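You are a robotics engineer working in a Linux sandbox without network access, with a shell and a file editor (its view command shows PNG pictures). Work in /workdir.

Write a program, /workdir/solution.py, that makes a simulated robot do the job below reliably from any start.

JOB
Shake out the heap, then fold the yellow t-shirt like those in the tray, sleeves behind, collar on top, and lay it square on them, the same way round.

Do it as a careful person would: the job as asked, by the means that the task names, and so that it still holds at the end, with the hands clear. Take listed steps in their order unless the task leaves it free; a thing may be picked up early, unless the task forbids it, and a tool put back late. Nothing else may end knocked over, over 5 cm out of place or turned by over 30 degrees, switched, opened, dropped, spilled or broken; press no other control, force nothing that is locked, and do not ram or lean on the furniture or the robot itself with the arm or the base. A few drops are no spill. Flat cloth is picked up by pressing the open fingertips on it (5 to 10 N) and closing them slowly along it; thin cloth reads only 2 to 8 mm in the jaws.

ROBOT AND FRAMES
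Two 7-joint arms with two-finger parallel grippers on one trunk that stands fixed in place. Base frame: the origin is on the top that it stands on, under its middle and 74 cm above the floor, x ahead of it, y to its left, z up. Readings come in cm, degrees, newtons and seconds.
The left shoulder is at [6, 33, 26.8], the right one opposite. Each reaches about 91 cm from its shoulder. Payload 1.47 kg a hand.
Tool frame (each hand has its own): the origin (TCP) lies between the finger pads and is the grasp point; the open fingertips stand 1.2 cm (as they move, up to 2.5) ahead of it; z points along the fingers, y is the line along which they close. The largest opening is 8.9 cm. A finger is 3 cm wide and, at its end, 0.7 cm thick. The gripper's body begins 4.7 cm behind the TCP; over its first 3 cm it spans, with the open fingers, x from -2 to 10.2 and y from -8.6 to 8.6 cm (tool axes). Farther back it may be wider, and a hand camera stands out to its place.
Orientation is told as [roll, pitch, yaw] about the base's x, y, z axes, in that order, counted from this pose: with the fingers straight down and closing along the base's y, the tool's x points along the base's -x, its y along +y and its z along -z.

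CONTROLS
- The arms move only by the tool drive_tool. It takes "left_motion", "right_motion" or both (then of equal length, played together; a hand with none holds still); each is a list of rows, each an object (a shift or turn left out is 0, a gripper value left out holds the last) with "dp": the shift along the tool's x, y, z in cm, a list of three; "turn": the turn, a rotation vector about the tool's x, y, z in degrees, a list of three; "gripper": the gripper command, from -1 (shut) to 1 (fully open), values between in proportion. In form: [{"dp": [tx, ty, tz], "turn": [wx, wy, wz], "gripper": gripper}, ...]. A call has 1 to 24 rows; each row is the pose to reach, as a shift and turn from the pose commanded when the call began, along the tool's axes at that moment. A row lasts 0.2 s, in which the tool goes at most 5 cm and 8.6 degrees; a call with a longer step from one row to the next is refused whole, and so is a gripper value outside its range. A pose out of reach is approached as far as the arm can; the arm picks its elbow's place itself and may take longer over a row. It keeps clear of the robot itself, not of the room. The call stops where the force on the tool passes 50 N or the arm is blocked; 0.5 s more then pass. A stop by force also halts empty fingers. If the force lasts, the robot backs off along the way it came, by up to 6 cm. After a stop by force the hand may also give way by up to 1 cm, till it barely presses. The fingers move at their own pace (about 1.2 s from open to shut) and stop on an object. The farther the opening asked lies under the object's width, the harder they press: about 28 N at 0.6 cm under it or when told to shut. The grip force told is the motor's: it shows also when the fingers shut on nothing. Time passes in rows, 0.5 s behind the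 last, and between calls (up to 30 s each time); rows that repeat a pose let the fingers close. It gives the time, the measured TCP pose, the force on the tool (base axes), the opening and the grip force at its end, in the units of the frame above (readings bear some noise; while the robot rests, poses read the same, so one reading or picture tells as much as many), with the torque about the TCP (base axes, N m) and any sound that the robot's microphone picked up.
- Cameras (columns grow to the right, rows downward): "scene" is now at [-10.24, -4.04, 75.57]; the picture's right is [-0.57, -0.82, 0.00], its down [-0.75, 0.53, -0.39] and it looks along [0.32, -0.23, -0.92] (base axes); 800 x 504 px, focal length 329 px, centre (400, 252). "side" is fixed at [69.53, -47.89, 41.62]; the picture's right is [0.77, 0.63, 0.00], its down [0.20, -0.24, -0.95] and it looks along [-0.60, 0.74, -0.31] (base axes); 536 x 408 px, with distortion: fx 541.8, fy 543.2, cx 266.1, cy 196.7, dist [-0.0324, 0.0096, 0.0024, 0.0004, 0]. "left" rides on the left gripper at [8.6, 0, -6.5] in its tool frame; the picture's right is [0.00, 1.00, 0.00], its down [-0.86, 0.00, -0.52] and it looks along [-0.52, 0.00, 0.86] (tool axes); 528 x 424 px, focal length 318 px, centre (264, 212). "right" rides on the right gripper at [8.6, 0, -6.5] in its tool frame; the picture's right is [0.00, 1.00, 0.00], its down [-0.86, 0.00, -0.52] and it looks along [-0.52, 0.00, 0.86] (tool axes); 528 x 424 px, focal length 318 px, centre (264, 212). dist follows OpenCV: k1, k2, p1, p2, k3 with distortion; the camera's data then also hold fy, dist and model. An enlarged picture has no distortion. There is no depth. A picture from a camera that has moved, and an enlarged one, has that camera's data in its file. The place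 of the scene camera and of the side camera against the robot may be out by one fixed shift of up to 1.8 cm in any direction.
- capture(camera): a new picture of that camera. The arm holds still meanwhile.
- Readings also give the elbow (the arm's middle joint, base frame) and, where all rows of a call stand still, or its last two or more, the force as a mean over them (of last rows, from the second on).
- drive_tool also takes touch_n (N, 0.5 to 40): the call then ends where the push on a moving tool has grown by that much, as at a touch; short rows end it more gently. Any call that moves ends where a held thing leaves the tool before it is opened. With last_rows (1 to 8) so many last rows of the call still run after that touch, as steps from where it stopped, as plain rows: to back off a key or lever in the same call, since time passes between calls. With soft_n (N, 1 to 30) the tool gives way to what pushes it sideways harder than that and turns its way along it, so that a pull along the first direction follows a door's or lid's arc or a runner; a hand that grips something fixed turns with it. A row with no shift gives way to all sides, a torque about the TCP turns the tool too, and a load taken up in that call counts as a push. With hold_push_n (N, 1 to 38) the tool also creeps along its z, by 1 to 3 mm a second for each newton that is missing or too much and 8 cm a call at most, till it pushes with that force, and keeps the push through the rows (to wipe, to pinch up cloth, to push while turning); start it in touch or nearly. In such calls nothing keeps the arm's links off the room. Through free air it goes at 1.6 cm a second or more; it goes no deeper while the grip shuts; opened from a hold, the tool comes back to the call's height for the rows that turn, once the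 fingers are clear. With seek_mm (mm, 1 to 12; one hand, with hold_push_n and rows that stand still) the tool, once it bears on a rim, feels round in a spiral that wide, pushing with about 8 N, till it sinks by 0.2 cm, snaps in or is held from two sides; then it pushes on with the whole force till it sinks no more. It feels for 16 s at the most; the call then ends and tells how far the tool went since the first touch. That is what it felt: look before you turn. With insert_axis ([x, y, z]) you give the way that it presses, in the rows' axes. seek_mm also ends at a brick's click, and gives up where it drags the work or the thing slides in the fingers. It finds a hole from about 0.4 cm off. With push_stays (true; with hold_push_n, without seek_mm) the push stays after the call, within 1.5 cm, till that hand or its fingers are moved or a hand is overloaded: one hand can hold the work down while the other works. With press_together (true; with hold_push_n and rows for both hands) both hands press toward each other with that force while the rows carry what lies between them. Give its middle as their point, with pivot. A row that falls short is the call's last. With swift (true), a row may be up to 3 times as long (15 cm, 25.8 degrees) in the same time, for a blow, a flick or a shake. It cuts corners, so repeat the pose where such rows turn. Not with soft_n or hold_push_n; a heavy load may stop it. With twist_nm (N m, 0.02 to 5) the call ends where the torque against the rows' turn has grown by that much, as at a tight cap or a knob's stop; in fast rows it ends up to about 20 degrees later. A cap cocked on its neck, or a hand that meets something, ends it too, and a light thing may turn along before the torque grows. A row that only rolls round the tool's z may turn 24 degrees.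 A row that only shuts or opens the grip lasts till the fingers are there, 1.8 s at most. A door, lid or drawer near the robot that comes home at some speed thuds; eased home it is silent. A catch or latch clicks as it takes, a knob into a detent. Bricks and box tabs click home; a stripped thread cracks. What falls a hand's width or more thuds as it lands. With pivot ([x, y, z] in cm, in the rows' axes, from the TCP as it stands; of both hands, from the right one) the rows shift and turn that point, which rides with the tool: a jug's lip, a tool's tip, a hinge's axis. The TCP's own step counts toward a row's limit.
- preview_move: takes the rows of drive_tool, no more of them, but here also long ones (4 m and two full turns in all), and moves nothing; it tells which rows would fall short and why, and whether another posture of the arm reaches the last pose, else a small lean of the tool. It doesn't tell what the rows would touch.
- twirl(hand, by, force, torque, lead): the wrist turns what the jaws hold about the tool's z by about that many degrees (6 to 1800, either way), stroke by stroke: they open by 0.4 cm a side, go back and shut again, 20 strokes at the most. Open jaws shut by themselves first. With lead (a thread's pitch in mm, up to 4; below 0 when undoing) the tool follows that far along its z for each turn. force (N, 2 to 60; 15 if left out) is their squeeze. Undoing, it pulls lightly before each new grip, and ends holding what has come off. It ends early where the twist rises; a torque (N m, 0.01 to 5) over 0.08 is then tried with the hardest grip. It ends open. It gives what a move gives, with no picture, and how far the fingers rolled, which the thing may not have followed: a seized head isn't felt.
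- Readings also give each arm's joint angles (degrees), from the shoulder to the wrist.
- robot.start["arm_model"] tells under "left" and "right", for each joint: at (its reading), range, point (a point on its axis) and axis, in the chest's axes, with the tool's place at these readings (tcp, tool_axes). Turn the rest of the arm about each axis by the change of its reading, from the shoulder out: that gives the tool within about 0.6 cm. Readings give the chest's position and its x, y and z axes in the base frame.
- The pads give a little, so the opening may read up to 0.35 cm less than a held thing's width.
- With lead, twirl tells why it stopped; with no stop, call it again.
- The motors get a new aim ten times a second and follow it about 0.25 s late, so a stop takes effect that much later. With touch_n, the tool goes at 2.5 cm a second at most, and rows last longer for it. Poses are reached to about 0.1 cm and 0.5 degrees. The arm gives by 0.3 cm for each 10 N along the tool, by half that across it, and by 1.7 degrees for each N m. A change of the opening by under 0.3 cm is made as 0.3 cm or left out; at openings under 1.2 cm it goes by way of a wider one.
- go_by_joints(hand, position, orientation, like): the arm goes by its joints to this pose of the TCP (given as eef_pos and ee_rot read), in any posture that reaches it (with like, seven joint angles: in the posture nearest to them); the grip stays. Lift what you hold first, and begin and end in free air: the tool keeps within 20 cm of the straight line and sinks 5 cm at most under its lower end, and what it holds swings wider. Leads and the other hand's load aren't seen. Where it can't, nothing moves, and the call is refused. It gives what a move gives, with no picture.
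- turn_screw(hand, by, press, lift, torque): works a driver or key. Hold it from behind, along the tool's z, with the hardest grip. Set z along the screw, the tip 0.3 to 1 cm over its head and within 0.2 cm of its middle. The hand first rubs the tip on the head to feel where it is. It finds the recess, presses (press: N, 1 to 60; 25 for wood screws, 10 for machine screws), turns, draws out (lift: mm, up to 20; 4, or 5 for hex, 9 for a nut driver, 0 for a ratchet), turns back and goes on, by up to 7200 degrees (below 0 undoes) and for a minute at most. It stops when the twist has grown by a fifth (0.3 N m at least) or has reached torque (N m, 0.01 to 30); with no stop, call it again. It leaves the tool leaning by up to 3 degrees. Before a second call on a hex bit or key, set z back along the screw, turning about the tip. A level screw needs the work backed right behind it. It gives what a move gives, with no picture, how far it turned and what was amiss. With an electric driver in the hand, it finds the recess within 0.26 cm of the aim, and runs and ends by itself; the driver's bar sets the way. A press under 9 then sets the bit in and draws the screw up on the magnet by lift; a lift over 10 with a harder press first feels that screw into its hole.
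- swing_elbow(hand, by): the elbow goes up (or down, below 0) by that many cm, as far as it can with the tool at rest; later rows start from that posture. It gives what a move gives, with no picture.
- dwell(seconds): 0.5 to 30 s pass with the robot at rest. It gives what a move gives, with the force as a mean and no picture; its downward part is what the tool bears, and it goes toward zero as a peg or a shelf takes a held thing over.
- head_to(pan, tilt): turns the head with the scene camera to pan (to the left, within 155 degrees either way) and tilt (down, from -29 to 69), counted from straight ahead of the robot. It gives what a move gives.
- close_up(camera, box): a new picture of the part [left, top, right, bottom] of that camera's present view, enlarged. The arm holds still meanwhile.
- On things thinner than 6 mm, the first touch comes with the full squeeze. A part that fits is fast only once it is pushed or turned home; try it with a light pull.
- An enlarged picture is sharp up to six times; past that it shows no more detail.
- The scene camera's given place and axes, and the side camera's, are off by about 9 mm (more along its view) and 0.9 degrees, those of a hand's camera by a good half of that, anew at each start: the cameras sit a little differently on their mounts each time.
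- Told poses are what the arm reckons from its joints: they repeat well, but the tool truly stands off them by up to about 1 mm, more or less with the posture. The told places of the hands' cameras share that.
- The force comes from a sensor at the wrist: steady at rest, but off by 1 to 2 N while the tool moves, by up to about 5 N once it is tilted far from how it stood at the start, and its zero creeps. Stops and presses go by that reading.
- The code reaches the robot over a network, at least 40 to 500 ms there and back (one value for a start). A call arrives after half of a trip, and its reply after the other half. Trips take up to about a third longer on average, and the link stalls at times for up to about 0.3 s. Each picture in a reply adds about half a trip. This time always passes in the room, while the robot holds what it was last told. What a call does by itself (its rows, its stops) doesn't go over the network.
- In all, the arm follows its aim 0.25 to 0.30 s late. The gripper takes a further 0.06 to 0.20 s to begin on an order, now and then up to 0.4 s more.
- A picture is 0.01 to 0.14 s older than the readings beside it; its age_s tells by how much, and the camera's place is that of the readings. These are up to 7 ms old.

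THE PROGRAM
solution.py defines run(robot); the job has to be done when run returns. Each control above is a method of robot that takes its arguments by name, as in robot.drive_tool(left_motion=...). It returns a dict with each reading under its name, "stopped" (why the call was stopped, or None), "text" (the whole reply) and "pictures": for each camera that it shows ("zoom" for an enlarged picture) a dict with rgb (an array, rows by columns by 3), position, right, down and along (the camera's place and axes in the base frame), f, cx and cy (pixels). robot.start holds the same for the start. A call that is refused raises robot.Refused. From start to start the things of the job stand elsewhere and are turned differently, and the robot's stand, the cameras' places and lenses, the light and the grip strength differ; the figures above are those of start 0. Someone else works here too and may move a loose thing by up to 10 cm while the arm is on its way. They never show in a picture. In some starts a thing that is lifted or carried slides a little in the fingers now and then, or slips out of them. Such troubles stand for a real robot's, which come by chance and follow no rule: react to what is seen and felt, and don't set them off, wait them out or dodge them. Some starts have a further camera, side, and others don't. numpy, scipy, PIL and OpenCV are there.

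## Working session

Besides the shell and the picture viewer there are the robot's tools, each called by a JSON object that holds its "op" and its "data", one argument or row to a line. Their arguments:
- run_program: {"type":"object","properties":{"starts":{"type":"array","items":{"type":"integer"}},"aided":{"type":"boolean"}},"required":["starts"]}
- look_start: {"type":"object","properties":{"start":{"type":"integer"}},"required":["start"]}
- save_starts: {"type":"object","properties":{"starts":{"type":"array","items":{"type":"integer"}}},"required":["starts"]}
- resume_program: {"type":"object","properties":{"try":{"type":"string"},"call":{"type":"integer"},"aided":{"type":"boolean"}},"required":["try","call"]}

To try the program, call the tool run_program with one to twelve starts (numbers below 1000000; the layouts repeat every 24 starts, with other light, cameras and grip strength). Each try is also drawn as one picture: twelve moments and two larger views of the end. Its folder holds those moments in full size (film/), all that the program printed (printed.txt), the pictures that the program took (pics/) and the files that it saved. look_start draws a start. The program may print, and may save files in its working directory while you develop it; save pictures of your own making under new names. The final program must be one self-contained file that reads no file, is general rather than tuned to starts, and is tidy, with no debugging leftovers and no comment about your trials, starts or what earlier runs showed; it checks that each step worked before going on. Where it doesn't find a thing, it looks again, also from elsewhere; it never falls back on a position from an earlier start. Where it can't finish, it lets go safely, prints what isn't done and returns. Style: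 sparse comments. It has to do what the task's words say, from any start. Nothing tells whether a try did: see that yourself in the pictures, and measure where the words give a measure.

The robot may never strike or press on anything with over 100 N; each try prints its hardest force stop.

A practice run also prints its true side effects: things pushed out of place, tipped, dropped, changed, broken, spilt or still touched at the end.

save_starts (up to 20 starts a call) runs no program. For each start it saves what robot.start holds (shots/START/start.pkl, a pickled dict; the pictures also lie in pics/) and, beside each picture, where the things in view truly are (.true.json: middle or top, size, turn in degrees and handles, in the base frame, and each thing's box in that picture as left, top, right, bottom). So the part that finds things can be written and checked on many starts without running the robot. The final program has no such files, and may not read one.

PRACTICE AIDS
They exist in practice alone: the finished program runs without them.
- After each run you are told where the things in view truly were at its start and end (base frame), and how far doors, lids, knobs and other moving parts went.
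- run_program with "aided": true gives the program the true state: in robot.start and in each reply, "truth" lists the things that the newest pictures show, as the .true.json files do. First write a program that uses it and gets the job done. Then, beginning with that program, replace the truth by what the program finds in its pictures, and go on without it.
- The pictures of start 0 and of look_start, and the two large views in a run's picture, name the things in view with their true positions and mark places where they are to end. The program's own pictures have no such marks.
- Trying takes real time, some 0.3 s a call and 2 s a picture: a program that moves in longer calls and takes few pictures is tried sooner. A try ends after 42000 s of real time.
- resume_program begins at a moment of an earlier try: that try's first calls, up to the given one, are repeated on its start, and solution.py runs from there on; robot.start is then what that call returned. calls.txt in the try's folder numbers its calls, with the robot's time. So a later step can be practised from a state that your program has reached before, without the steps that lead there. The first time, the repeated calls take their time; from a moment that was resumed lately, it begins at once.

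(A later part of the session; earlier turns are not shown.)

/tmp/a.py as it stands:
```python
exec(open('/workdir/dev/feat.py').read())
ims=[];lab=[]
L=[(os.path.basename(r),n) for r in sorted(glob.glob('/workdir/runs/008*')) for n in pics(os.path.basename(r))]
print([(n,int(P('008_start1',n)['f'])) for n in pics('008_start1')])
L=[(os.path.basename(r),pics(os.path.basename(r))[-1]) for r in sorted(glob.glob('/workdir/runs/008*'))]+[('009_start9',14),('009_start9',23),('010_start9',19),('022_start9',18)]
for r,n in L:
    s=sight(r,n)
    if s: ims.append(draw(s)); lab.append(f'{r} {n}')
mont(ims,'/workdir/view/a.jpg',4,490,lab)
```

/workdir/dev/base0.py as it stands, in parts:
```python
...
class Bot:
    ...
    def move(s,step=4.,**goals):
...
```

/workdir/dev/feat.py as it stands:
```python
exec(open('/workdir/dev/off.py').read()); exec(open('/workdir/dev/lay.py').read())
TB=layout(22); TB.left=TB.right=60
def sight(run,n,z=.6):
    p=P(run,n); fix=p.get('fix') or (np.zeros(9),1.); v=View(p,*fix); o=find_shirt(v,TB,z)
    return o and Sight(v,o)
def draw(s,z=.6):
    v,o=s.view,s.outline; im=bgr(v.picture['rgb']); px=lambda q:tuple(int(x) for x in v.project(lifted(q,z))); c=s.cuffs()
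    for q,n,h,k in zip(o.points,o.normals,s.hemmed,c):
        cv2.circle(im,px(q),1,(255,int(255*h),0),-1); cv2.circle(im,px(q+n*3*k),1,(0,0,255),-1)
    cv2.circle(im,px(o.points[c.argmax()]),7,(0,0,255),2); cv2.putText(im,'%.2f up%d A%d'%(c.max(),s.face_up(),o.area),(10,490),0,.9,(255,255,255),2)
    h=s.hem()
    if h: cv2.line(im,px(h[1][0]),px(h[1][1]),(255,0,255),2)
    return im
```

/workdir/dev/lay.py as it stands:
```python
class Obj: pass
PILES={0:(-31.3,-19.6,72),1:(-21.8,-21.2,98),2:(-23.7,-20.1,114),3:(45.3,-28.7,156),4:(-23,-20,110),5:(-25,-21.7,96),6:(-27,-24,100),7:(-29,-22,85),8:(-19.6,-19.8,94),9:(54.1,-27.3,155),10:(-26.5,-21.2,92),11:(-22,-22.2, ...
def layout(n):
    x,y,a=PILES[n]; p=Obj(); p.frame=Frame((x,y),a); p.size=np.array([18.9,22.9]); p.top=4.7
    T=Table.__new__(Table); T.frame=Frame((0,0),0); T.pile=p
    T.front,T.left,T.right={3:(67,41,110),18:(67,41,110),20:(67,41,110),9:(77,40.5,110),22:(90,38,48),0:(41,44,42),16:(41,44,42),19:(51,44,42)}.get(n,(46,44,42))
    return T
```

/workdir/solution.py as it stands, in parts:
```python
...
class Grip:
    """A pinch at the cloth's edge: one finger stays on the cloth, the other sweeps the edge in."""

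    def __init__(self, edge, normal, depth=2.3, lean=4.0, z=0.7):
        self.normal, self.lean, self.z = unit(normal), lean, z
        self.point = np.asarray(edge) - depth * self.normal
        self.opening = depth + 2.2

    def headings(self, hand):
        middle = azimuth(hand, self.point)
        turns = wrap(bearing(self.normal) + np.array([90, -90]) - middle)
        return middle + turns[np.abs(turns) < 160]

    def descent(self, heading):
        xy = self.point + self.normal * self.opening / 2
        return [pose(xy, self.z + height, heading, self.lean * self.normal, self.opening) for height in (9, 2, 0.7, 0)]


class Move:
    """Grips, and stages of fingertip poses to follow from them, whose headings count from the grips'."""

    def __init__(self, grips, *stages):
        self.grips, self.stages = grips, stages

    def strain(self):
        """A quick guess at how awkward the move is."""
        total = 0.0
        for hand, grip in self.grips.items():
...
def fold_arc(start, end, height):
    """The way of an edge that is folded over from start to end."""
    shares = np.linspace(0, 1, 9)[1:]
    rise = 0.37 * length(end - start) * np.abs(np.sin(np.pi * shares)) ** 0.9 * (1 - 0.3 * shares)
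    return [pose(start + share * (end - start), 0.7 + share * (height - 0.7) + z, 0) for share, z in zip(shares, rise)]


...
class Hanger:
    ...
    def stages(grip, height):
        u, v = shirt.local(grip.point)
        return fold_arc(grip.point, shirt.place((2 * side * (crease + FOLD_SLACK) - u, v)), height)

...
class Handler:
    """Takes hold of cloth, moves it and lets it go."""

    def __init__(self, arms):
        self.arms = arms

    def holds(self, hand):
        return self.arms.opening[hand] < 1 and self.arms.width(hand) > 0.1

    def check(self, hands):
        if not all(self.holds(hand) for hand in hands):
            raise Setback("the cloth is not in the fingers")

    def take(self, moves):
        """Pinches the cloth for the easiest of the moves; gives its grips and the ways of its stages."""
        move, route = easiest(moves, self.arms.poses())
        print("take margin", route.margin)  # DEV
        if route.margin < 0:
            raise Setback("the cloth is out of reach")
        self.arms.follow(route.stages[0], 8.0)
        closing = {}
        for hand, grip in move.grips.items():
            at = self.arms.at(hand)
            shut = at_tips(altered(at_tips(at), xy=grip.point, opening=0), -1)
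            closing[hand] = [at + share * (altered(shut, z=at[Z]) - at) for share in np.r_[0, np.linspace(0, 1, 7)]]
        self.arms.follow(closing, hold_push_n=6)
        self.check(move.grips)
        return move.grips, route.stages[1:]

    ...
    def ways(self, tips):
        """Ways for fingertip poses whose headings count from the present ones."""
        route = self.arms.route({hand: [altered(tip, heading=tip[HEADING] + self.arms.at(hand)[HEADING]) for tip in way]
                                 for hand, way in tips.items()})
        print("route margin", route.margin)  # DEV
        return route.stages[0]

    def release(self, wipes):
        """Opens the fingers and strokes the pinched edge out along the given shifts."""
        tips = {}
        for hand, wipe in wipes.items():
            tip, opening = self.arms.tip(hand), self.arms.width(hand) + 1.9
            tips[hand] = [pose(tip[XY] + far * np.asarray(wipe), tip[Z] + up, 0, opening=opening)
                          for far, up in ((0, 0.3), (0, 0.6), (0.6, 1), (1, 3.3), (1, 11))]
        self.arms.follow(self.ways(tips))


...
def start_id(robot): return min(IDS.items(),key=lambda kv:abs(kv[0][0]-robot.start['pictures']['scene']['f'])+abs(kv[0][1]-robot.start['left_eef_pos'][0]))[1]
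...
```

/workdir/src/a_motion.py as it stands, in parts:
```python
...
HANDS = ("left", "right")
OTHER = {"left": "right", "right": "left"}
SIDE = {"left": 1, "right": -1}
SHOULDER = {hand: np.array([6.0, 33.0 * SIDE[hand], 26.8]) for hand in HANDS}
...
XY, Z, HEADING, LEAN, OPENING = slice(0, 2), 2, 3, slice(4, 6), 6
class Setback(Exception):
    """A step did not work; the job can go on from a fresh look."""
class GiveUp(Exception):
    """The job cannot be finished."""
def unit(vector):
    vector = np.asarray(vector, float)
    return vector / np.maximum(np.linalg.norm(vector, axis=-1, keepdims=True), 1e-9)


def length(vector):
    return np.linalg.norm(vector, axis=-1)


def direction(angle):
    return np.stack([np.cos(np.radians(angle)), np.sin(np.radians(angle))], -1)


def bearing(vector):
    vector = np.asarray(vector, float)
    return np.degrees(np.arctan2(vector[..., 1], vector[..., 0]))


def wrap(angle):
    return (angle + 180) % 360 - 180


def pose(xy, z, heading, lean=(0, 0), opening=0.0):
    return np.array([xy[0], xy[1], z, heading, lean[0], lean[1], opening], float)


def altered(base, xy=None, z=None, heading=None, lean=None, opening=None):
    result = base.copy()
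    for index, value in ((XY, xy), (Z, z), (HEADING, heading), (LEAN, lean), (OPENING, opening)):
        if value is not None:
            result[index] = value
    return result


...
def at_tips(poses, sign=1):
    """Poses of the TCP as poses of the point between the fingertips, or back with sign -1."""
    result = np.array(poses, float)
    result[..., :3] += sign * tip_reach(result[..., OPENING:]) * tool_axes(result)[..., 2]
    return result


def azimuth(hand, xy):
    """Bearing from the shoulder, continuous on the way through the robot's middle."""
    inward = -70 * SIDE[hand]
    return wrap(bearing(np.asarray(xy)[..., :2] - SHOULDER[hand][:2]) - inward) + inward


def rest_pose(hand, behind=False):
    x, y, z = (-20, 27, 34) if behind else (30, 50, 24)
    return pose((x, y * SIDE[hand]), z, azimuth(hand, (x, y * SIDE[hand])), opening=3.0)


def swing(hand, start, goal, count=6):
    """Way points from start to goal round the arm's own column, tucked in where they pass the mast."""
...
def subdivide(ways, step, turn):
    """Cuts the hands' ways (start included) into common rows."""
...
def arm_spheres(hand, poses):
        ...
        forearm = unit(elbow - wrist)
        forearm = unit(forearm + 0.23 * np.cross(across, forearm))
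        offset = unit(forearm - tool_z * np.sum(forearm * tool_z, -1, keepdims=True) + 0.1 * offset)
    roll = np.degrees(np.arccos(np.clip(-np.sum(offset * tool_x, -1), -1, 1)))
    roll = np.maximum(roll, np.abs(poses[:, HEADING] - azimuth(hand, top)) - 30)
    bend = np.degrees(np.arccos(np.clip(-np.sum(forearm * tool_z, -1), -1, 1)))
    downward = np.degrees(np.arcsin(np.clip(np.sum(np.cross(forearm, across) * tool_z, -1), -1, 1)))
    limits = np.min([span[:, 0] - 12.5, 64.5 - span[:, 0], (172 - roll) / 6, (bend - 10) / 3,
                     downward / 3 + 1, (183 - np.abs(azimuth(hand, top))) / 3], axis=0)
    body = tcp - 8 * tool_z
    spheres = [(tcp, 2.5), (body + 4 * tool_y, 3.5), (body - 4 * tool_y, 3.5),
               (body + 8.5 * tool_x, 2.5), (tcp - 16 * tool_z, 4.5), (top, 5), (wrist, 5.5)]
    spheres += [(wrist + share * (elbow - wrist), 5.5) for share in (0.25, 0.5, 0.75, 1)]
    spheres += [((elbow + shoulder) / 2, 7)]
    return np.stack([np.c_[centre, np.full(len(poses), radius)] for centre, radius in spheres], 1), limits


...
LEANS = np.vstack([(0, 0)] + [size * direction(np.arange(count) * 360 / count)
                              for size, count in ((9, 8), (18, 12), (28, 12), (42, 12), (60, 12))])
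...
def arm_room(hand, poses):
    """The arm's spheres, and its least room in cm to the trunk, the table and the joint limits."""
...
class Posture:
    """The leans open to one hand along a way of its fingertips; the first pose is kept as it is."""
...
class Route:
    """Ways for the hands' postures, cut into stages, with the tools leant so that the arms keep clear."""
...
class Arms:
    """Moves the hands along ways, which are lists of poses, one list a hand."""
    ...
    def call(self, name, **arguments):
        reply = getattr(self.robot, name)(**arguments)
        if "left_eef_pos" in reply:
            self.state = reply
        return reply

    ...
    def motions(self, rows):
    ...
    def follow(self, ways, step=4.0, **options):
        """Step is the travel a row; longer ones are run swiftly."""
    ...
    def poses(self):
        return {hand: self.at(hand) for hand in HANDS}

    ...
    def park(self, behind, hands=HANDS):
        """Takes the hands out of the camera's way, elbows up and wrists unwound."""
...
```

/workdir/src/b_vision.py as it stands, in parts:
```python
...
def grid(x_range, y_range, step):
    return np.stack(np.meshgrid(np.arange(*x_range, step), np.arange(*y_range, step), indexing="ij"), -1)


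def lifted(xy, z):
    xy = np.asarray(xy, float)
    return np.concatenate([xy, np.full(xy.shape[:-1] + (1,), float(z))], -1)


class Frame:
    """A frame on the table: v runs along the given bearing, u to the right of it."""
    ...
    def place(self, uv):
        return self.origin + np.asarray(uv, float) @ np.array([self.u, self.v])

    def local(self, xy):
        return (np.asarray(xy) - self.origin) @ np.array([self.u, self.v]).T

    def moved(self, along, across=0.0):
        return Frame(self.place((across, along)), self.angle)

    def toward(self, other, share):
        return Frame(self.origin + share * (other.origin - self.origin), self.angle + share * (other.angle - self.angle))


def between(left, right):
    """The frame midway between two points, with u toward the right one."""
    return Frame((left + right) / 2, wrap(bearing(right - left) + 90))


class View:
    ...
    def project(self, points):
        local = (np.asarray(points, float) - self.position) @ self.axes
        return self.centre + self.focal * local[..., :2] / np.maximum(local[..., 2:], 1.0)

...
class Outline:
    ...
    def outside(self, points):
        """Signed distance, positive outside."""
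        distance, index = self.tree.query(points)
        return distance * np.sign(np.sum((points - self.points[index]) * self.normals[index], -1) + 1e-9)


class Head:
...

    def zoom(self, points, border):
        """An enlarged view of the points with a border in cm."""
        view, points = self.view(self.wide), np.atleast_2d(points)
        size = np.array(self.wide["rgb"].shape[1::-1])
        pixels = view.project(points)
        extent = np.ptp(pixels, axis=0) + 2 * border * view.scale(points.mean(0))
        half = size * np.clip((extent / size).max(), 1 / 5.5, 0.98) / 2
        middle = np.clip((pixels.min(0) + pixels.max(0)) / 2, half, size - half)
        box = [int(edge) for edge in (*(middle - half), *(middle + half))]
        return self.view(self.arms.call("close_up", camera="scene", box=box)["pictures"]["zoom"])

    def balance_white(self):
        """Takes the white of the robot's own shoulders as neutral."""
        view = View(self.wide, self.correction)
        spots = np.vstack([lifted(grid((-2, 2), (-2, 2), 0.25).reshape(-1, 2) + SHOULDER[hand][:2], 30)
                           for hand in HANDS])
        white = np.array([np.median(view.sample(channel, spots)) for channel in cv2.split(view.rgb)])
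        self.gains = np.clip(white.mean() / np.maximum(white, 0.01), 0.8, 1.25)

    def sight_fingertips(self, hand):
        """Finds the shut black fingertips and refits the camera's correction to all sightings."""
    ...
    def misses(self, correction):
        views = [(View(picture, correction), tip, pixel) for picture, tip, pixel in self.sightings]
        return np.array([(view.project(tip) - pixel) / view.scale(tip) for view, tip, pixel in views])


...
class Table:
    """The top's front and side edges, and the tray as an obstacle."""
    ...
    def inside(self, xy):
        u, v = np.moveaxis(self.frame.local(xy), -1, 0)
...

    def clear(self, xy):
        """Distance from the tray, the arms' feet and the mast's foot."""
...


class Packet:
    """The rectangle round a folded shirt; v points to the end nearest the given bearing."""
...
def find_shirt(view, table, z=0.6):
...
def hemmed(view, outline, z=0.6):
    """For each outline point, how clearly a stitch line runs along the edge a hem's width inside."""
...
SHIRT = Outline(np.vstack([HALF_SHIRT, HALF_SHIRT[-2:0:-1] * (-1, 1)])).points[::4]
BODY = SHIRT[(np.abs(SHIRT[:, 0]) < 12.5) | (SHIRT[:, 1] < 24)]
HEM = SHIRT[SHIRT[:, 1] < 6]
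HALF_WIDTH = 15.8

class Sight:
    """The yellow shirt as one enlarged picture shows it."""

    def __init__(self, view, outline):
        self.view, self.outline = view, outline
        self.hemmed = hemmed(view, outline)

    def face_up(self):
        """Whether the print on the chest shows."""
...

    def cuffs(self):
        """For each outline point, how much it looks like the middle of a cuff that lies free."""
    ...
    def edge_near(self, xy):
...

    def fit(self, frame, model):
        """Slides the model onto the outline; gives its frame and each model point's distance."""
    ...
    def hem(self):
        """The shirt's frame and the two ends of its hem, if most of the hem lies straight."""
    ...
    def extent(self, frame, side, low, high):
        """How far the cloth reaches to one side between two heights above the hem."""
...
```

View /workdir/view/a.jpg

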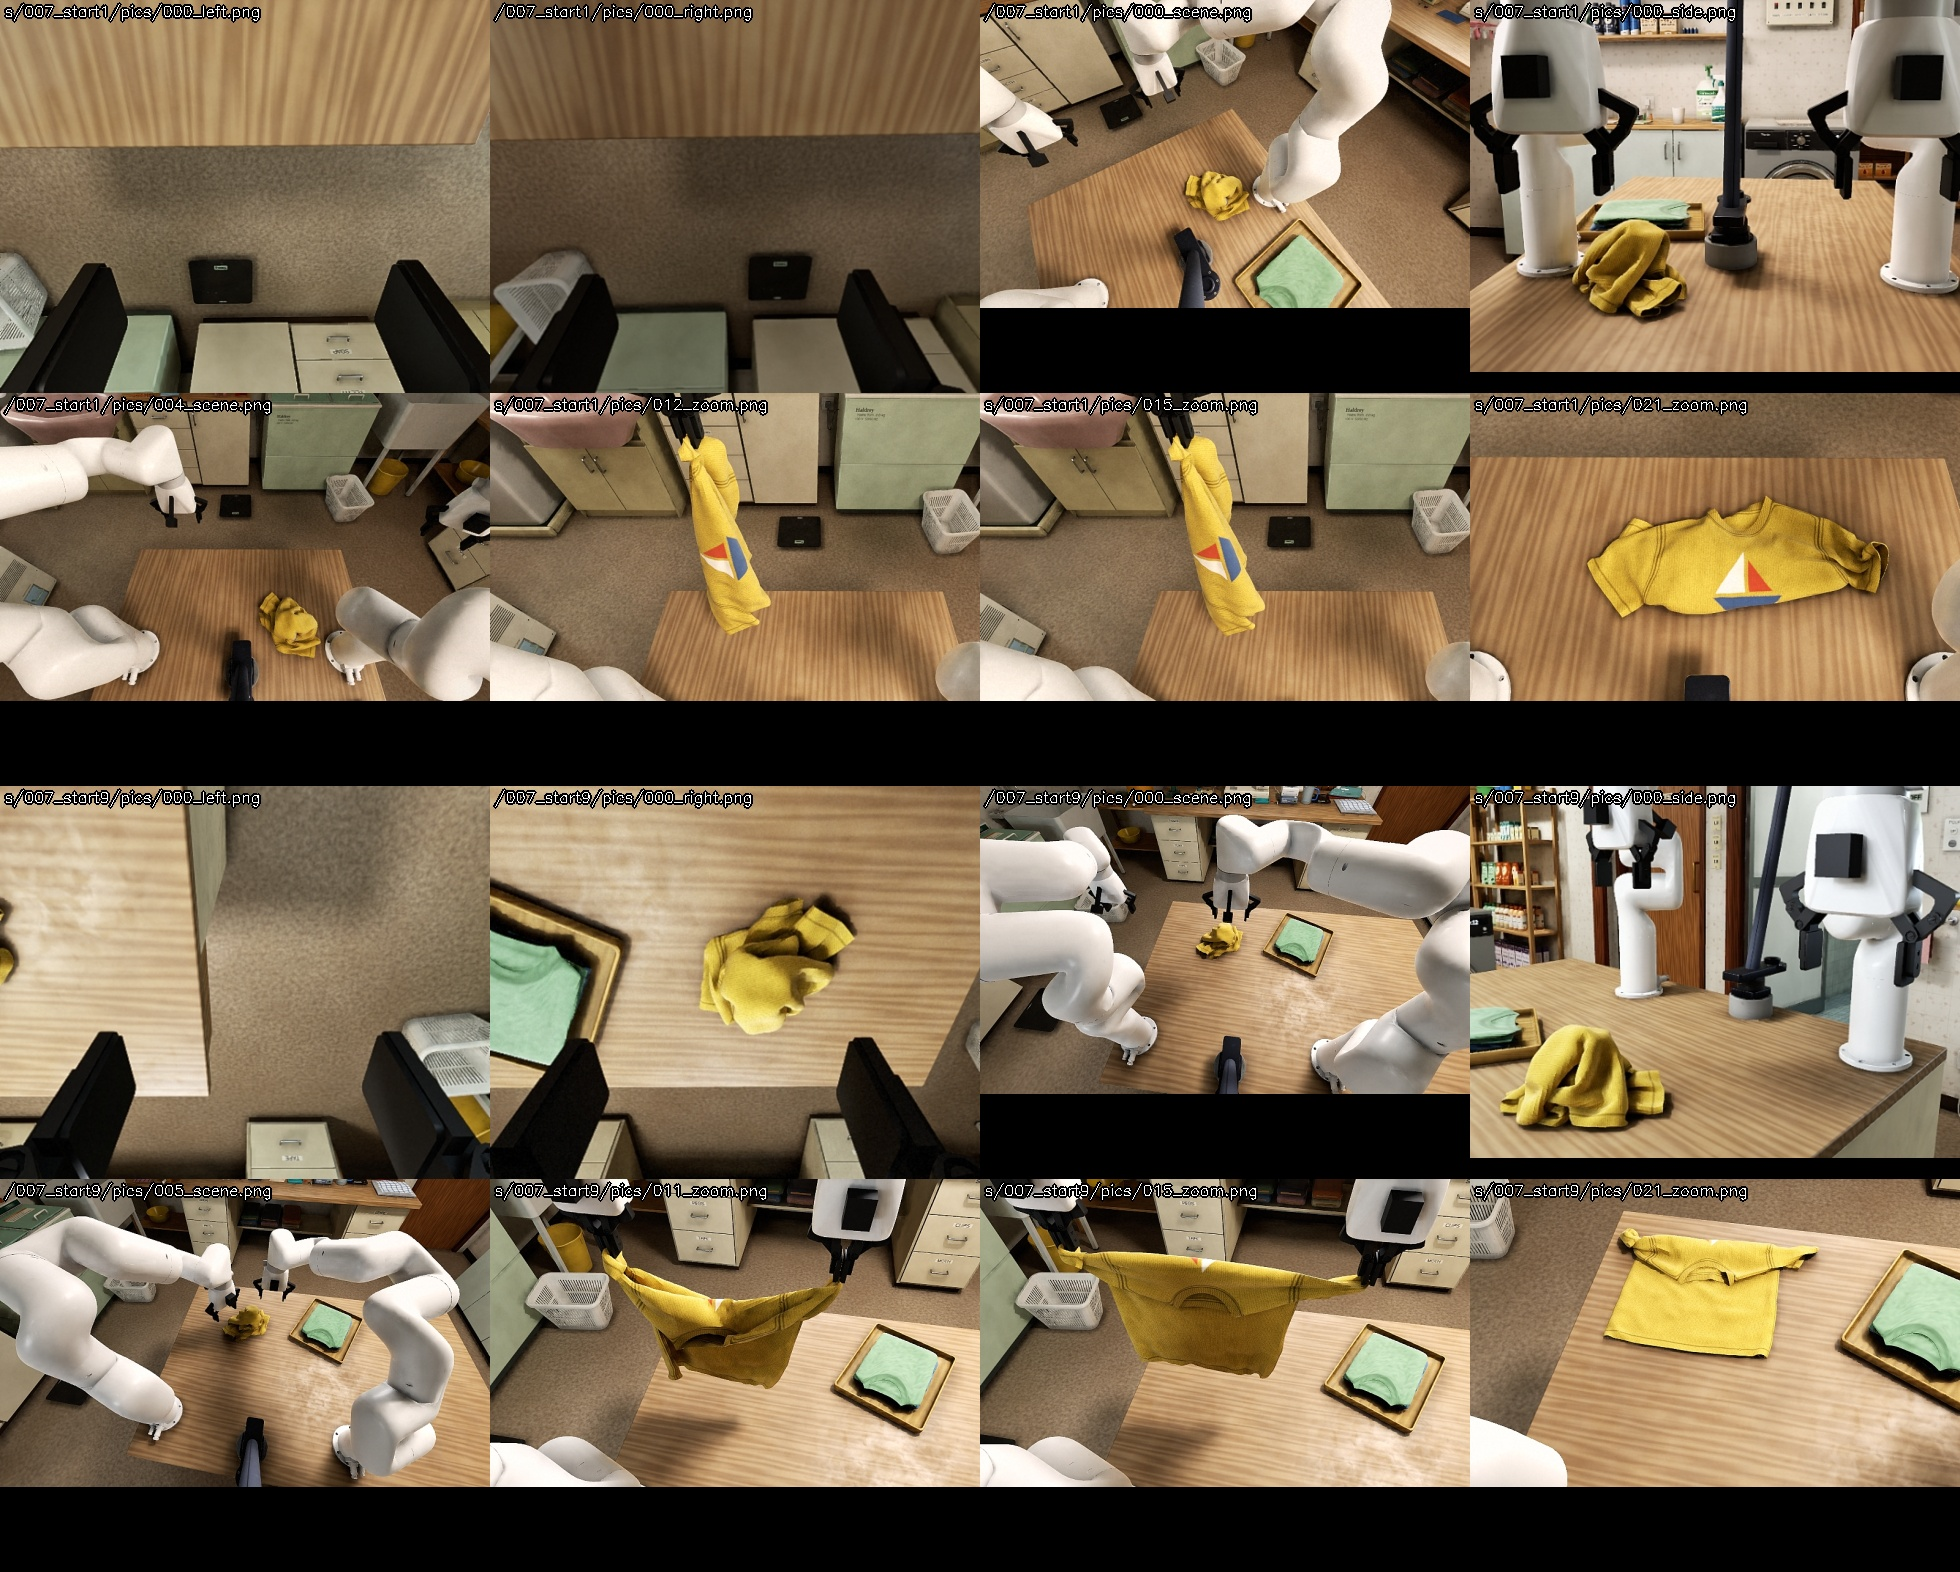

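```bash
cd /workdir && cp -r src dev/src_v1 && sed -i 's/(183 - np.abs(azimuth(hand, top)))/(200 - np.abs(azimuth(hand, top)))/' src/a_motion.py && cat > src/c_moves.py <<'E'
class Grip:
    """A pinch at the cloth's edge: one finger stays on the cloth, the other sweeps the edge in."""

    def __init__(self, edge, normal, depth=2.1, lean=4.0, z=0.7):
        self.normal, self.lean, self.z = unit(normal), lean, z
        self.point = np.asarray(edge) - depth * self.normal
        self.opening = depth + 2.2

    def headings(self, hand):
        middle = azimuth(hand, self.point)
        turns = wrap(bearing(self.normal) + np.array([90, -90]) - middle)
        return middle + turns[np.abs(turns) < 160]

    def descent(self, heading):
        xy = self.point + self.normal * self.opening / 2
        return [pose(xy, self.z + height, heading, self.lean * self.normal, self.opening) for height in (11, 2, 0.7, 0)]


class Move:
    """Grips, and stages of fingertip poses to follow from them, whose headings count from the grips'."""

    def __init__(self, grips, *stages):
        self.grips, self.stages = grips, stages

    def route(self, starts):
        def posture(hand, heading):
            start, descent = at_tips(starts[hand]), self.grips[hand].descent(heading)
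            onward = [altered(tip, heading=tip[HEADING] + heading) for stage in self.stages for tip in stage[hand]]
            return Posture(hand, [start] + swing(hand, start, descent[0]) + descent[1:] + onward)

        counts = [6, 3] + [len(next(iter(stage.values()))) for stage in self.stages]
        choices = [[posture(hand, heading) for heading in grip.headings(hand)] for hand, grip in self.grips.items()]
        return min((Route(starts, dict(zip(self.grips, postures)), counts) for postures in itertools.product(*choices)),
                   key=lambda route: route.cost)


def fold_arc(start, end, height):
    """The way of an edge that is folded over from start to end."""
    shares = np.linspace(0, 1, 9)[1:]
    rise = 0.37 * length(end - start) * np.abs(np.sin(np.pi * shares)) ** 0.9 * (1 - 0.3 * shares)
    return [pose(start + share * (end - start), 0.7 + share * (height - 0.7) + z, 0) for share, z in zip(shares, rise)]


# Distance from the end and height, as shares of the hanging length, that lay cloth down without a ruck.
LAYING = np.array([(1, 1.02), (0.78, 0.82), (0.52, 0.55), (0.28, 0.28), (0.1, 0.09), (0, 0)])
SHAKING = np.array([(8, -3), (8, -3), (-4, 1), (-4, 1)] * 2 + [(0, 0)] * 2)
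DIAGONAL = 48


def dragging(hand, grip, line):
    """One hand lifts the shirt clear and lays it out along the line's v, turned over."""
    top = line.place((0, DIAGONAL))
    swung = azimuth(hand, top) - azimuth(hand, grip.point)
    turn = swung + wrap(line.angle - bearing(grip.normal) - swung)
    rise = [pose(grip.point - back * grip.normal, z, 0) for back, z in ((1, 12), (3, 35), (3, DIAGONAL + 11))]
    return Move({hand: grip}, {hand: rise + swing(hand, rise[-1], pose(top, DIAGONAL + 8, turn))},
                {hand: [pose(line.place((0, along)), 1.5 + up, turn) for along, up in LAYING * DIAGONAL]})


class Hanger:
    """Two hands, the first on the side of -u, that hold cloth which hangs down from them by drop."""

    def __init__(self, points, width, drop, goal):
        self.sides = dict(zip(points, (-1, 1)))
        self.width, self.drop, self.goal, self.height = width, drop, goal, drop + 8
        self.spread = length(np.subtract(*points.values()))
        frame = between(*points.values())
        self.frame = Frame(frame.origin, goal.angle + wrap(frame.angle - goal.angle))

    def ways(self, stations):
        """Each station is a frame, a height and the hands' distance."""
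        return {hand: [pose(frame.place((side * width / 2, 0)), z, frame.angle - self.frame.angle)
                       for frame, z, width in stations] for hand, side in self.sides.items()}

    def lift(self, along):
        return self.ways([(self.frame.toward(self.goal.moved(along), far), high * self.height,
                           self.spread + far * (self.width - self.spread))
                          for far, high in ((0.08, 0.2), (0.25, 0.5), (0.5, 0.8), (0.75, 0.95), (1, 1))])

    def peel(self, along):
        """Up and over the cloth, then round to the goal."""
        up = [(self.frame.moved(far * self.drop), high * self.height, self.width)
              for far, high in ((0.05, 0.14), (0.28, 0.38), (0.6, 0.68), (0.7, 1))]
        return self.ways(up + [(up[-1][0].toward(self.goal.moved(along), share), self.height + 1, self.width)
                               for share in (0.25, 0.5, 0.75, 1)])

    def shake(self, along):
        return self.ways([(self.goal.moved(along + far), self.height + up, self.width) for far, up in SHAKING])

    def lay(self, trail, z=1.0):
        """Down to the goal, so that the cloth trails along its v or against it."""
        return self.ways([(self.goal.moved(trail * far), z + up, self.width) for far, up in LAYING * self.drop])


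class Ground:
    """Finds where on the table the shirt has room and the hands can work upright."""

    def __init__(self, table, behind):
        self.table = table
        self.angle = table.frame.angle + (180 if behind else 0)
        self.sides = dict(zip(HANDS[::-1] if behind else HANDS, (-1, 1)))
        self.frame = Frame((0, 0), self.angle)
        points = self.frame.place(grid((-48, 49), (0, 91), 3.0))
        self.leans = {}
        for hand in HANDS:
            tips = np.zeros(points.shape[:2] + (len(LEANS), 7))
            tips[..., XY], tips[..., HEADING], tips[..., LEAN] = points[:, :, None], azimuth(hand, points)[..., None], LEANS
            room = arm_room(hand, at_tips(tips.reshape(-1, 7), -1))[1].reshape(tips.shape[:-1])
            self.leans[hand] = np.min(length(LEANS) + 6 * np.maximum(3 - room, 0), -1)

    def effort(self, hand, xy):
        cells = (self.frame.local(np.atleast_2d(xy)) + (48, 0)).T / 3
        return (ndimage.map_coordinates(self.leans[hand], cells, order=1, cval=200) / 15) ** 2

    def crowding(self, xy):
        return np.sum(np.maximum([1 - self.table.inside(xy).min(), 1.5 - self.table.clear(xy).min()], 0) ** 2)

    def folding_place(self):
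        """The frame of the flat shirt, with its hem toward the robot."""
        footprint = np.vstack([SHIRT[::2], (25, 27), (-25, 27)])
        work = np.array([(13.5, 2), (7, 2.6), (7, 38), (20, 30), (0, 30)])

        def cost(frame):
            return (self.crowding(frame.place(footprint)) + ((frame.angle - self.angle) / 30) ** 2
                    + (self.frame.local(frame.origin)[0] / 30) ** 2
                    + sum(self.effort(hand, frame.place(work * (side, 1))).sum() for hand, side in self.sides.items()))

        origins = self.frame.place(grid((-24, 25), (12, 34), 1.5)).reshape(-1, 2)
        return min((Frame(origin, self.angle + turn) for origin in origins for turn in range(-24, 25, 6)), key=cost)

    def dragging_line(self, hand):
        """The frame where this hand ends with the shirt trailing along v, toward the other hand."""
        footprint = np.vstack([grid((-10, 11), (14, 54), 5.0).reshape(-1, 2), (-4, -2), (4, -2)])

        def cost(line):
            return (self.crowding(line.place(footprint)) + self.effort(hand, line.place([(0, 0), (0, DIAGONAL)])).sum() / 2
                    + self.effort(OTHER[hand], line.place([(-7, 45), (7, 45)])).sum()
                    + (length(self.frame.local(line.place((0, 24))) - (0, 40)) / 20) ** 2)

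        middles = self.frame.place(grid((-18, 19), (30, 60), 3.0)).reshape(-1, 2)
        return min((Frame(middle, self.angle + self.sides[hand] * turn).moved(-24)
                    for middle in middles for turn in (60, 75, 90, 105, 120, 135)), key=cost)


class Handler:
    """Takes hold of cloth, moves it and lets it go."""

    def __init__(self, arms):
        self.arms = arms

    def holds(self, hand):
        return self.arms.opening[hand] < 1 and self.arms.width(hand) > 0.08

    def check(self, hands):
        if not all(self.holds(hand) for hand in hands):
            raise Setback("the cloth is not in the fingers")

    def take(self, move, confirm):
        """Pinches the cloth, if confirm finds it still in place, and gives the ways of the move's stages."""
        route = move.route(self.arms.poses())
        print("take margin", route.margin, [w[-1] for w in route.stages[1].values()])  # DEV
        if route.margin < -1:
            raise Setback("the cloth is out of reach")
        for ways in route.stages[:2]:
            self.arms.follow(ways, 8.0)
            confirm()
        closing = {}
        for hand, grip in move.grips.items():
            at = self.arms.at(hand)
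            shut = at_tips(altered(at_tips(at), xy=grip.point, opening=0), -1)
            closing[hand] = [at + share * (altered(shut, z=at[Z]) - at) for share in np.r_[0, np.linspace(0, 1, 7)]]
        self.carry(closing, hold_push_n=6)
        return route.stages[2:]

    def carry(self, ways, step=4.0, **options):
        self.arms.follow(ways, step, **options)
        self.check(ways)

    def ways(self, *stages):
        """The ways for stages of fingertip poses whose headings count from the present ones."""
        postures = {hand: Posture(hand, [self.arms.tip(hand)] + [
            altered(tip, heading=tip[HEADING] + self.arms.at(hand)[HEADING]) for stage in stages for tip in stage[hand]])
            for hand in stages[0]}
        route = Route(self.arms.poses(), postures, [len(next(iter(stage.values()))) for stage in stages])
        print("route margin", route.margin)  # DEV
        return route.stages

    def release(self, wipes):
        """Opens the fingers and strokes the pinched edge out along the given shifts."""
        tips = {}
        for hand, wipe in wipes.items():
            tip, opening = self.arms.tip(hand), self.arms.width(hand) + 1.9
            tips[hand] = [pose(tip[XY] + far * np.asarray(wipe), tip[Z] + up, 0, opening=opening)
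                          for far, up in ((0, 0.3), (0, 0.6), (0.6, 1), (1, 3.3), (1, 11))]
        self.arms.follow(*self.ways(tips))


E
cat > src/d_job.py <<'E'
FOLD_SLACK, HALF_FOLD = 0.5, 35.3


class Job:
    def __init__(self, robot):
        self.arms = Arms(robot)
        self.head, self.hands = Head(self.arms), Handler(self.arms)
        self.behind, self.sighted = False, set()
        self.table = self.ground = self.place = self.shirt = None
        self.shaken = self.halved = False
        globals()["FIX"] = lambda: (self.head.correction, self.head.gains)  # DEV

    def look(self):
        return self.head.look(155, 69) if self.behind else self.head.look()

    def face(self, behind, hands=HANDS):
        """Turns to the front or the back, where the camera is first matched to the fingertips."""
        self.behind = behind
        self.arms.park(behind, hands)
        if behind in self.sighted:
            return
        self.sighted.add(behind)
        for x, y in ((-30, 15), (-50, 9)) if behind else ((34, 26), (52, 9)):
            goals = {hand: pose((x, y * SIDE[hand]), 14, azimuth(hand, (x, y * SIDE[hand])), (0, 35 * SIDE[hand]))
                     for hand in hands}
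            self.arms.follow(self.arms.route({hand: swing(hand, self.arms.tip(hand), goal, 3)
                                              for hand, goal in goals.items()}).stages[0], 6.0)
            self.look()
            for hand in hands:
                self.head.sight_fingertips(hand)
        print("calib", np.round(self.head.correction, 3).tolist(), np.round(self.head.misses(self.head.correction), 2).tolist())  # DEV
        self.arms.park(behind, hands)

    def find_pile(self, aims):
        for aim in aims:
            rough = find_pile(self.head.look(*aim), PILE_TOP)
            pile = rough and find_pile(self.head.zoom(lifted(rough.outline.points, PILE_TOP), 6), PILE_TOP)
            if pile:
                print("pile", pile.frame.origin, pile.frame.angle, pile.size)  # DEV
                return pile
        raise GiveUp("the pile in the tray was not found")

    def pile_aims(self):
        return [(-155, 69), (155, 69), (0, 62)][::1 if self.behind else -1] + [(-80, 69), (80, 69)]

    def survey(self):
        self.arms.park(False)
        self.look()
        self.head.balance_white()
        self.table = Table(self.head.view(self.head.wide))
        front = self.head.wide
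        self.face(bool(self.find_pile(self.pile_aims()).frame.origin[0] < 5))
        self.table = Table(self.head.view(front))
        self.table.pile = self.find_pile(self.pile_aims())
        self.ground = Ground(self.table, self.behind)
        self.place = self.ground.folding_place()
        print("table", self.table.frame.angle, self.table.front, self.table.left, self.table.right, "place", self.place.origin, self.place.angle)  # DEV

    def see(self, z=0.6):
        for aim in [(155, 69), (0, 62)][::1 if self.behind else -1] + [(-155, 69), (-70, 62), (70, 62)]:
            rough = find_shirt(self.head.look(*aim), self.table, z)
            if rough and self.head.shows(rough.points):
                view = self.head.zoom(lifted(rough.points, z), 4)
                return Sight(view, find_shirt(view, self.table, z) or rough, rough)
        raise GiveUp("the yellow shirt was not found on the table")

    def take(self, move, sight):
        def confirm():
            if sight.has_moved(self.head.look(*self.head.aim), self.table):
                raise Setback("the shirt has been moved")
        return self.hands.take(move, confirm)

    def best_cuff(self, sight, hand, weights=1.0):
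        points = sight.outline.points
        outer = points + 2.5 * sight.outline.normals
        open_ground = (self.table.clear(outer) > 0) & (self.table.inside(points) > 1)
        radius = length(points - SHOULDER[hand][:2])
        scores = (sight.cuffs() + 0.01) * weights * open_ground * np.interp(radius, (16, 23, 72, 82), (0.01, 1, 1, 0.01))
        print("cuff", hand, scores.max(), sight.edge(scores.argmax()))  # DEV
        return Grip(*sight.edge(scores.argmax()))

    def hang_by_cuffs(self, sight):
        """Draws the shirt out by one cuff, takes the far one too, shakes it and lays it with the hem near."""
        first, second = self.ground.sides
        working = self.place.origin[0] < 0
        if (sight.outline.centre[0] < -3) != self.behind:
            self.face(not self.behind, [first])
            sight = self.see()
        line = self.ground.dragging_line(first)
        print("line", line.origin, line.angle)  # DEV
        lift, lay = self.take(dragging(first, self.best_cuff(sight, first), line), sight)
        self.hands.carry(lift, 7.0)
        self.behind = working
        self.hands.carry(lay, 5.0)
        sight = self.see()
        far = np.interp(length(sight.outline.points - line.origin), (25, 38), (0.01, 1))
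        grip = self.best_cuff(sight, second, far)
        self.take(Move({second: grip}), sight)

        def hanger(width):
            return Hanger({hand: self.arms.tip(hand)[XY] for hand in (first, second)}, width, 30, self.place.moved(33))

        slack = hanger(min(hanger(0).spread, 39))
        self.hands.carry(*self.hands.ways(slack.lift(-17)), 6.0)
        self.hands.carry(*self.hands.ways(hanger(0).ways([(slack.goal.moved(-17), slack.height, 50)])), touch_n=3.5)
        print("spread", slack.spread, hanger(0).spread)  # DEV
        taut = hanger(hanger(0).spread - 2.5)
        shake, lay = self.hands.ways(taut.shake(-17), taut.lay(-1))
        self.hands.carry(shake, 13.0)
        self.hands.carry(lay, 5.0)
        self.hands.release({hand: 3 * side * self.place.u for hand, side in self.ground.sides.items()})

    def hang_by_hem(self, sight, hem, ends):
        """Shakes the shirt out by its hem and lays it face down at the folding place."""
        grips = [Grip(sight.edge_near(end - 2.4 * side * hem.u)[0], -hem.v) for end, side in zip(ends, (-1, 1))]
        grips = dict(zip(self.ground.sides, grips))
        points = {hand: grip.point for hand, grip in grips.items()}
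        hanger = Hanger(points, length(ends[1] - ends[0]) - 4.2, 42, self.place.moved(1.5))
        lift, shake, lay = self.take(Move(grips, hanger.lift(20), hanger.shake(20), hanger.lay(1)), sight)
        self.hands.carry(lift, 6.0)
        self.hands.carry(shake, 13.0)
        self.hands.carry(lay)
        self.hands.release({hand: -2.5 * self.place.v for hand in grips})
        self.shaken, self.shirt = True, self.place

    def fold_side(self, sight, hand, side):
        shirt = self.shirt
        edge, normal = sight.edge_near(shirt.place((side * 21.0, 29.0)))
        grip = Grip(edge, unit(normal + 0.5 * side * shirt.u), 1.9)
        u, v = shirt.local(grip.point)
        print("side", side, u, v)  # DEV
        end = shirt.place((2 * side * (self.crease() + FOLD_SLACK) - u, v + 1))
        self.hands.carry(*self.take(Move({hand: grip}, {hand: fold_arc(grip.point, end, 2.2)}), sight))
        self.hands.release({hand: -3 * side * shirt.u})

    def crease(self):
        return self.table.pile.size[0] / 2 + 0.5

    def fold_in_half(self, sight):
        shirt = self.shirt
        grips = {hand: Grip(shirt.place((side * (self.crease() - 2.6), 0)), -shirt.v, 2.6, 8)
                 for hand, side in self.ground.sides.items()}
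        arcs = {hand: fold_arc(grip.point, grip.point + HALF_FOLD * shirt.v, 3) for hand, grip in grips.items()}
        self.hands.carry(*self.take(Move(grips, arcs), sight))
        self.hands.release({hand: 2.5 * shirt.v for hand in grips})

    def stack(self):
        """Takes the packet at its fold and lays it over onto the pile, which brings the collar on top."""
        pile = self.table.pile = self.find_pile(self.pile_aims())
        sight = self.see(2.0)
        packet = Packet(sight.outline, self.shirt.angle)
        print("packet", packet.frame.origin, packet.frame.angle, packet.size, packet.fill)  # DEV
        fold = packet.frame.moved(-packet.size[1] / 2)
        grips = {hand: Grip(fold.place((side * 7.3, 0)), -fold.v, 4, 8, 0.9) for hand, side in self.ground.sides.items()}
        goal = Frame(pile.frame.place((0, 2.4 - pile.size[1] / 2)), pile.frame.angle + 180)
        hanger = Hanger({hand: grip.point for hand, grip in grips.items()}, 14.7, 20.5, goal)
        peel, lay = self.take(Move(grips, hanger.peel(-hanger.drop), hanger.lay(-1, PILE_TOP + 2.1)), sight)
        print("stack end", [w[-1] for w in lay.values()])  # DEV
        self.hands.carry(peel)
        self.hands.carry(lay, 2.5)
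        self.hands.release({hand: 3 * goal.v for hand in grips})

    def locate(self, sight, folded):
        """Refits the shirt's frame to its outline, with the given sides folded in."""
        model = BODY.copy()
        model[:, 0] = np.clip(model[:, 0], *(side * (self.crease() + 0.3 if side in folded else 30) for side in (-1, 1)))
        self.shirt, misfit = sight.fit(self.shirt, model)
        print("fit", folded, self.shirt.origin, self.shirt.angle, misfit.mean(), misfit.max(), "up", sight.face_up(), np.array([[sight.extent(self.shirt, s, *b) for b in ((0, 5), (10, 20), (26, 38))] for s in (-1, 1)]).round(1).tolist())  # DEV
        return misfit


E
cat > dev/f1.py <<'E'
def probe(robot):
    a=Arms(robot); a.park(False); a.park(True)
    a.follow(a.route({h:swing(h,a.tip(h),pose(t,t[2],azimuth(h,t))) for h,t in {'left':(-40,-10,14),'right':(-12,-45,30)}.items()}).stages[0],6)
    for lean in((0,0),(-10,5),(-15,12),(-22,20),(-8,25),(-30,5)):
      for y in(-24,-28,-32,-36):
        for x in(-20,-24,-28,-32,-36):
            p=at_tips(pose((x,y),6.5,-160,lean),-1); rows=subdivide({'left':[a.at('left'),p]},8,20)
            t=robot.r.preview_move(**a.motions(rows))['text']; print('PV',lean,x,y,'%.1f'%arm_room('left',p[None])[1][0],t[:330].replace('\n',' '))
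def experiment(robot):
    if start_id(robot)==8: return probe(robot)
    J=Job(robot); J.survey()
    def see(): J.arms.park(J.behind); return J.see()
    J.hang_by_cuffs(J.see()); s=see(); h=s.hem(); print('hem',h and (h[0].origin,h[0].angle,h[1]),'up',s.face_up())
    if not h: return
    J.hang_by_hem(s,*h); folded=[]
    for hand,side in J.ground.sides.items():
        s=see()
        if J.locate(s,folded).mean()>1.2: return
        J.fold_side(s,hand,side); folded.append(side)
    s=see()
    if J.locate(s,folded).mean()>1.2: return
    J.fold_in_half(s); J.arms.park(J.behind); J.stack(); J.arms.park(J.behind)
    J.head.look(*J.pile_aims()[0]); J.head.zoom(lifted(J.table.pile.outline.points,5),7)
    print([t for t in J.arms.call('dwell',seconds=.5).get('truth',[]) if 'yellow' in t['name']])
E
python3 - <<'E'
s=open('/workdir/src/b_vision.py').read()
s=s.replace('''    def __init__(self, view, outline):
        self.view, self.outline = view, outline
        self.hemmed = hemmed(view, outline)
''','''    def __init__(self, view, outline, rough):
        self.view, self.outline, self.rough = view, outline, rough
        self.hemmed = hemmed(view, outline)

    def has_moved(self, view, table):
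        """Whether a later view, in which the arms may hide some of the shirt, shows it elsewhere."""
        now = find_shirt(view, table)
        return now is not None and np.sum(self.outline.outside(now.points) > 1.8) * now.STEP > 8
''')
s=s.replace('''    def zoom(self''','''    def shows(self, xy):
        pixels = self.view(self.wide).project(lifted(xy, 0.6))
        return np.all((pixels > 3) & (pixels < np.array(self.wide["rgb"].shape[1::-1]) - 4))

    def zoom(self''')
s=s.replace("HALF_WIDTH = 15.8","PILE_TOP = 4.4").replace("HEM = SHIRT[SHIRT[:, 1] < 6]\n","")
open('/workdir/src/b_vision.py','w').write(s)
E
sed -i 's/Sight(v,o)/Sight(v,o,o)/' dev/feat.py; python3 /tmp/a.py
cat > dev/plan.py <<'E'
exec(open('/workdir/dev/off.py').read()); exec(open('/workdir/dev/lay.py').read())
import time
for n in [int(x) for x in sys.argv[1:]] or (0,1,2,3,6,7,9,12,13,14,18,19,20,22,23):
    T=layout(n); b=T.pile.frame.origin[0]<5; t=time.time(); G=Ground(T,b); F=G.folding_place(); h1,h2=G.sides; L=G.dragging_line(h1); t=time.time()-t
    R={h:rest_pose(h,b) for h in HANDS}; out=[]
    def ev(m,st=R):
        r=m.route(st); out.append('%.1f/%d/%d'%(r.margin,max(length(w[-1][LEAN]) for w in r.stages[1].values()),max(length(w[-1][LEAN]) for w in r.stages[-1].values())))
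    ev(dragging(h1,Grip((22,-9),direction(55)) if b else Grip((36,18),direction(145)),L),{h1:rest_pose(h1),h2:R[h2]})
    g={h1:Grip(L.origin,L.v),h2:Grip(L.place((0,46)),L.v)}; H=Hanger({h:x.point for h,x in g.items()},43,30,F.moved(33)); ev(Move(g,H.lift(-17),H.shake(-17),H.lay(-1)))
    g={h:Grip(F.place((s*13.5,3)),-F.v) for h,s in G.sides.items()}; H=Hanger({h:x.point for h,x in g.items()},27.4,42,F.moved(1.5)); ev(Move(g,H.lift(20),H.shake(20),H.lay(1)))
    for h,s in G.sides.items():
        x=Grip(F.place((s*21,29)),s*F.u); ev(Move({h:x},{h:fold_arc(x.point,F.place((0,30)),2)}))
    g={h:Grip(F.place((s*7,0)),-F.v,2.6,8) for h,s in G.sides.items()}; ev(Move(g,{h:fold_arc(x.point,x.point+35*F.v,3) for h,x in g.items()}))
    g={h:Grip(F.place((s*7.3,21.5)),-F.v,4,8) for h,s in G.sides.items()}; p=T.pile
    H=Hanger({h:x.point for h,x in g.items()},14.7,20.5,Frame(p.frame.place((0,-8.7)),p.frame.angle+180)); ev(Move(g,H.peel(-20.5),H.lay(-1,6.5)))
    print(n,'%.1fs'%t,F.origin,F.angle,'clr %.1f in %.1f'%(T.clear(F.place(SHIRT)).min(),T.inside(F.place(SHIRT)).min()),L.origin.round(),L.angle,*out)
E
python3 dev/plan.py
```

```text
[(4, 351), (7, 2098), (8, 2098), (11, 2098), (12, 2098), (15, 351), (18, 2098), (19, 351)]
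0 2.2s [-13.5   9. ] 162.0 clr 1.6 in 1.2 [-60. -15.] 60.0 1.5/4/9 3.0/4/0 2.5/9/9 3.9/4/9 3.5/4/0 -0.5/13/28 2.3/11/18
1 1.7s [-19.5  12. ] 186.0 clr 1.4 in 11.5 [-57. -21.] 60.0 2.8/4/0 4.5/4/0 3.0/9/9 4.2/4/9 7.1/4/0 1.1/12/9 3.2/12/41
2 1.6s [-24.  15.] 198.0 clr 1.1 in 14.0 [-60. -21.] 60.0 3.9/4/0 3.6/4/0 3.0/4/0 3.7/4/9 6.0/4/0 2.0/19/18 3.0/11/41
3 1.6s [22.5  4.5] 12.0 clr 1.7 in 0.6 [53. 23.] -135.0 3.6/9/0 4.1/9/0 2.6/9/9 5.2/4/0 8.7/4/0 2.3/8/0 3.6/8/27
6 1.5s [-18.   10.5] 180.0 clr 1.7 in 9.3 [-60. -21.] 60.0 3.9/4/0 4.4/4/0 3.0/9/9 4.2/4/9 6.5/4/0 0.9/6/9 2.1/12/59
7 1.7s [-15.   10.5] 174.0 clr 2.1 in 5.8 [-63. -24.] 60.0 2.3/4/9 3.5/9/0 2.0/9/9 4.4/4/9 5.3/4/0 -0.6/10/9 2.4/19/28
9 1.7s [25.5 10.5] 6.0 clr 5.5 in 2.2 [56. 17.] -135.0 3.8/9/0 3.2/9/0 3.3/9/9 7.0/4/0 4.2/4/0 2.7/6/9 2.1/8/41
12 1.6s [-18.   10.5] 186.0 clr 2.3 in 13.0 [-45. -23.] 75.0 3.0/4/0 4.8/4/0 2.1/9/9 4.8/4/0 7.6/4/0 0.7/9/0 3.1/12/59
13 1.5s [-22.5  18. ] 192.0 clr 1.4 in 9.5 [-63. -18.] 60.0 1.2/4/9 3.8/9/0 3.2/9/0 4.0/4/18 6.2/4/0 1.1/19/18 3.4/11/27
14 1.7s [-19.5   9. ] 186.0 clr 1.5 in 14.5 [-45. -23.] 75.0 3.0/4/0 4.8/4/0 3.5/9/0 4.4/4/0 8.1/4/0 0.7/10/9 3.1/12/59
18 1.7s [22.5  1.5] 12.0 clr 2.8 in 0.6 [30. 30.] -60.0 3.1/9/0 5.2/4/0 2.5/9/0 5.1/4/0 8.9/4/0 1.9/8/0 2.8/8/18
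19 1.5s [-24.   19.5] 198.0 clr 1.0 in 9.5 [-60. -15.] 60.0 1.5/4/9 3.0/4/0 2.1/4/9 3.4/4/9 6.2/4/0 0.7/18/18 2.3/11/18
20 1.8s [22.5  1.5] 12.0 clr 2.5 in 0.6 [53. 23.] -135.0 3.6/9/0 4.1/9/0 2.5/9/0 5.1/4/0 8.9/4/0 1.9/8/0 2.8/8/18
22 1.6s [27. 15.] -6.0 clr 1.7 in 2.6 [33. 33.] -60.0 3.1/9/0 5.0/4/0 1.9/9/0 9.1/4/0 4.3/4/0 3.4/28/18 3.7/19/42
23 2.1s [-27.  18.] 198.0 clr 0.8 in 11.0 [-63. -18.] 60.0 1.2/4/9 3.5/9/9 3.3/4/0 3.7/4/18 3.2/4/0 2.3/18/28 2.8/11/27
```

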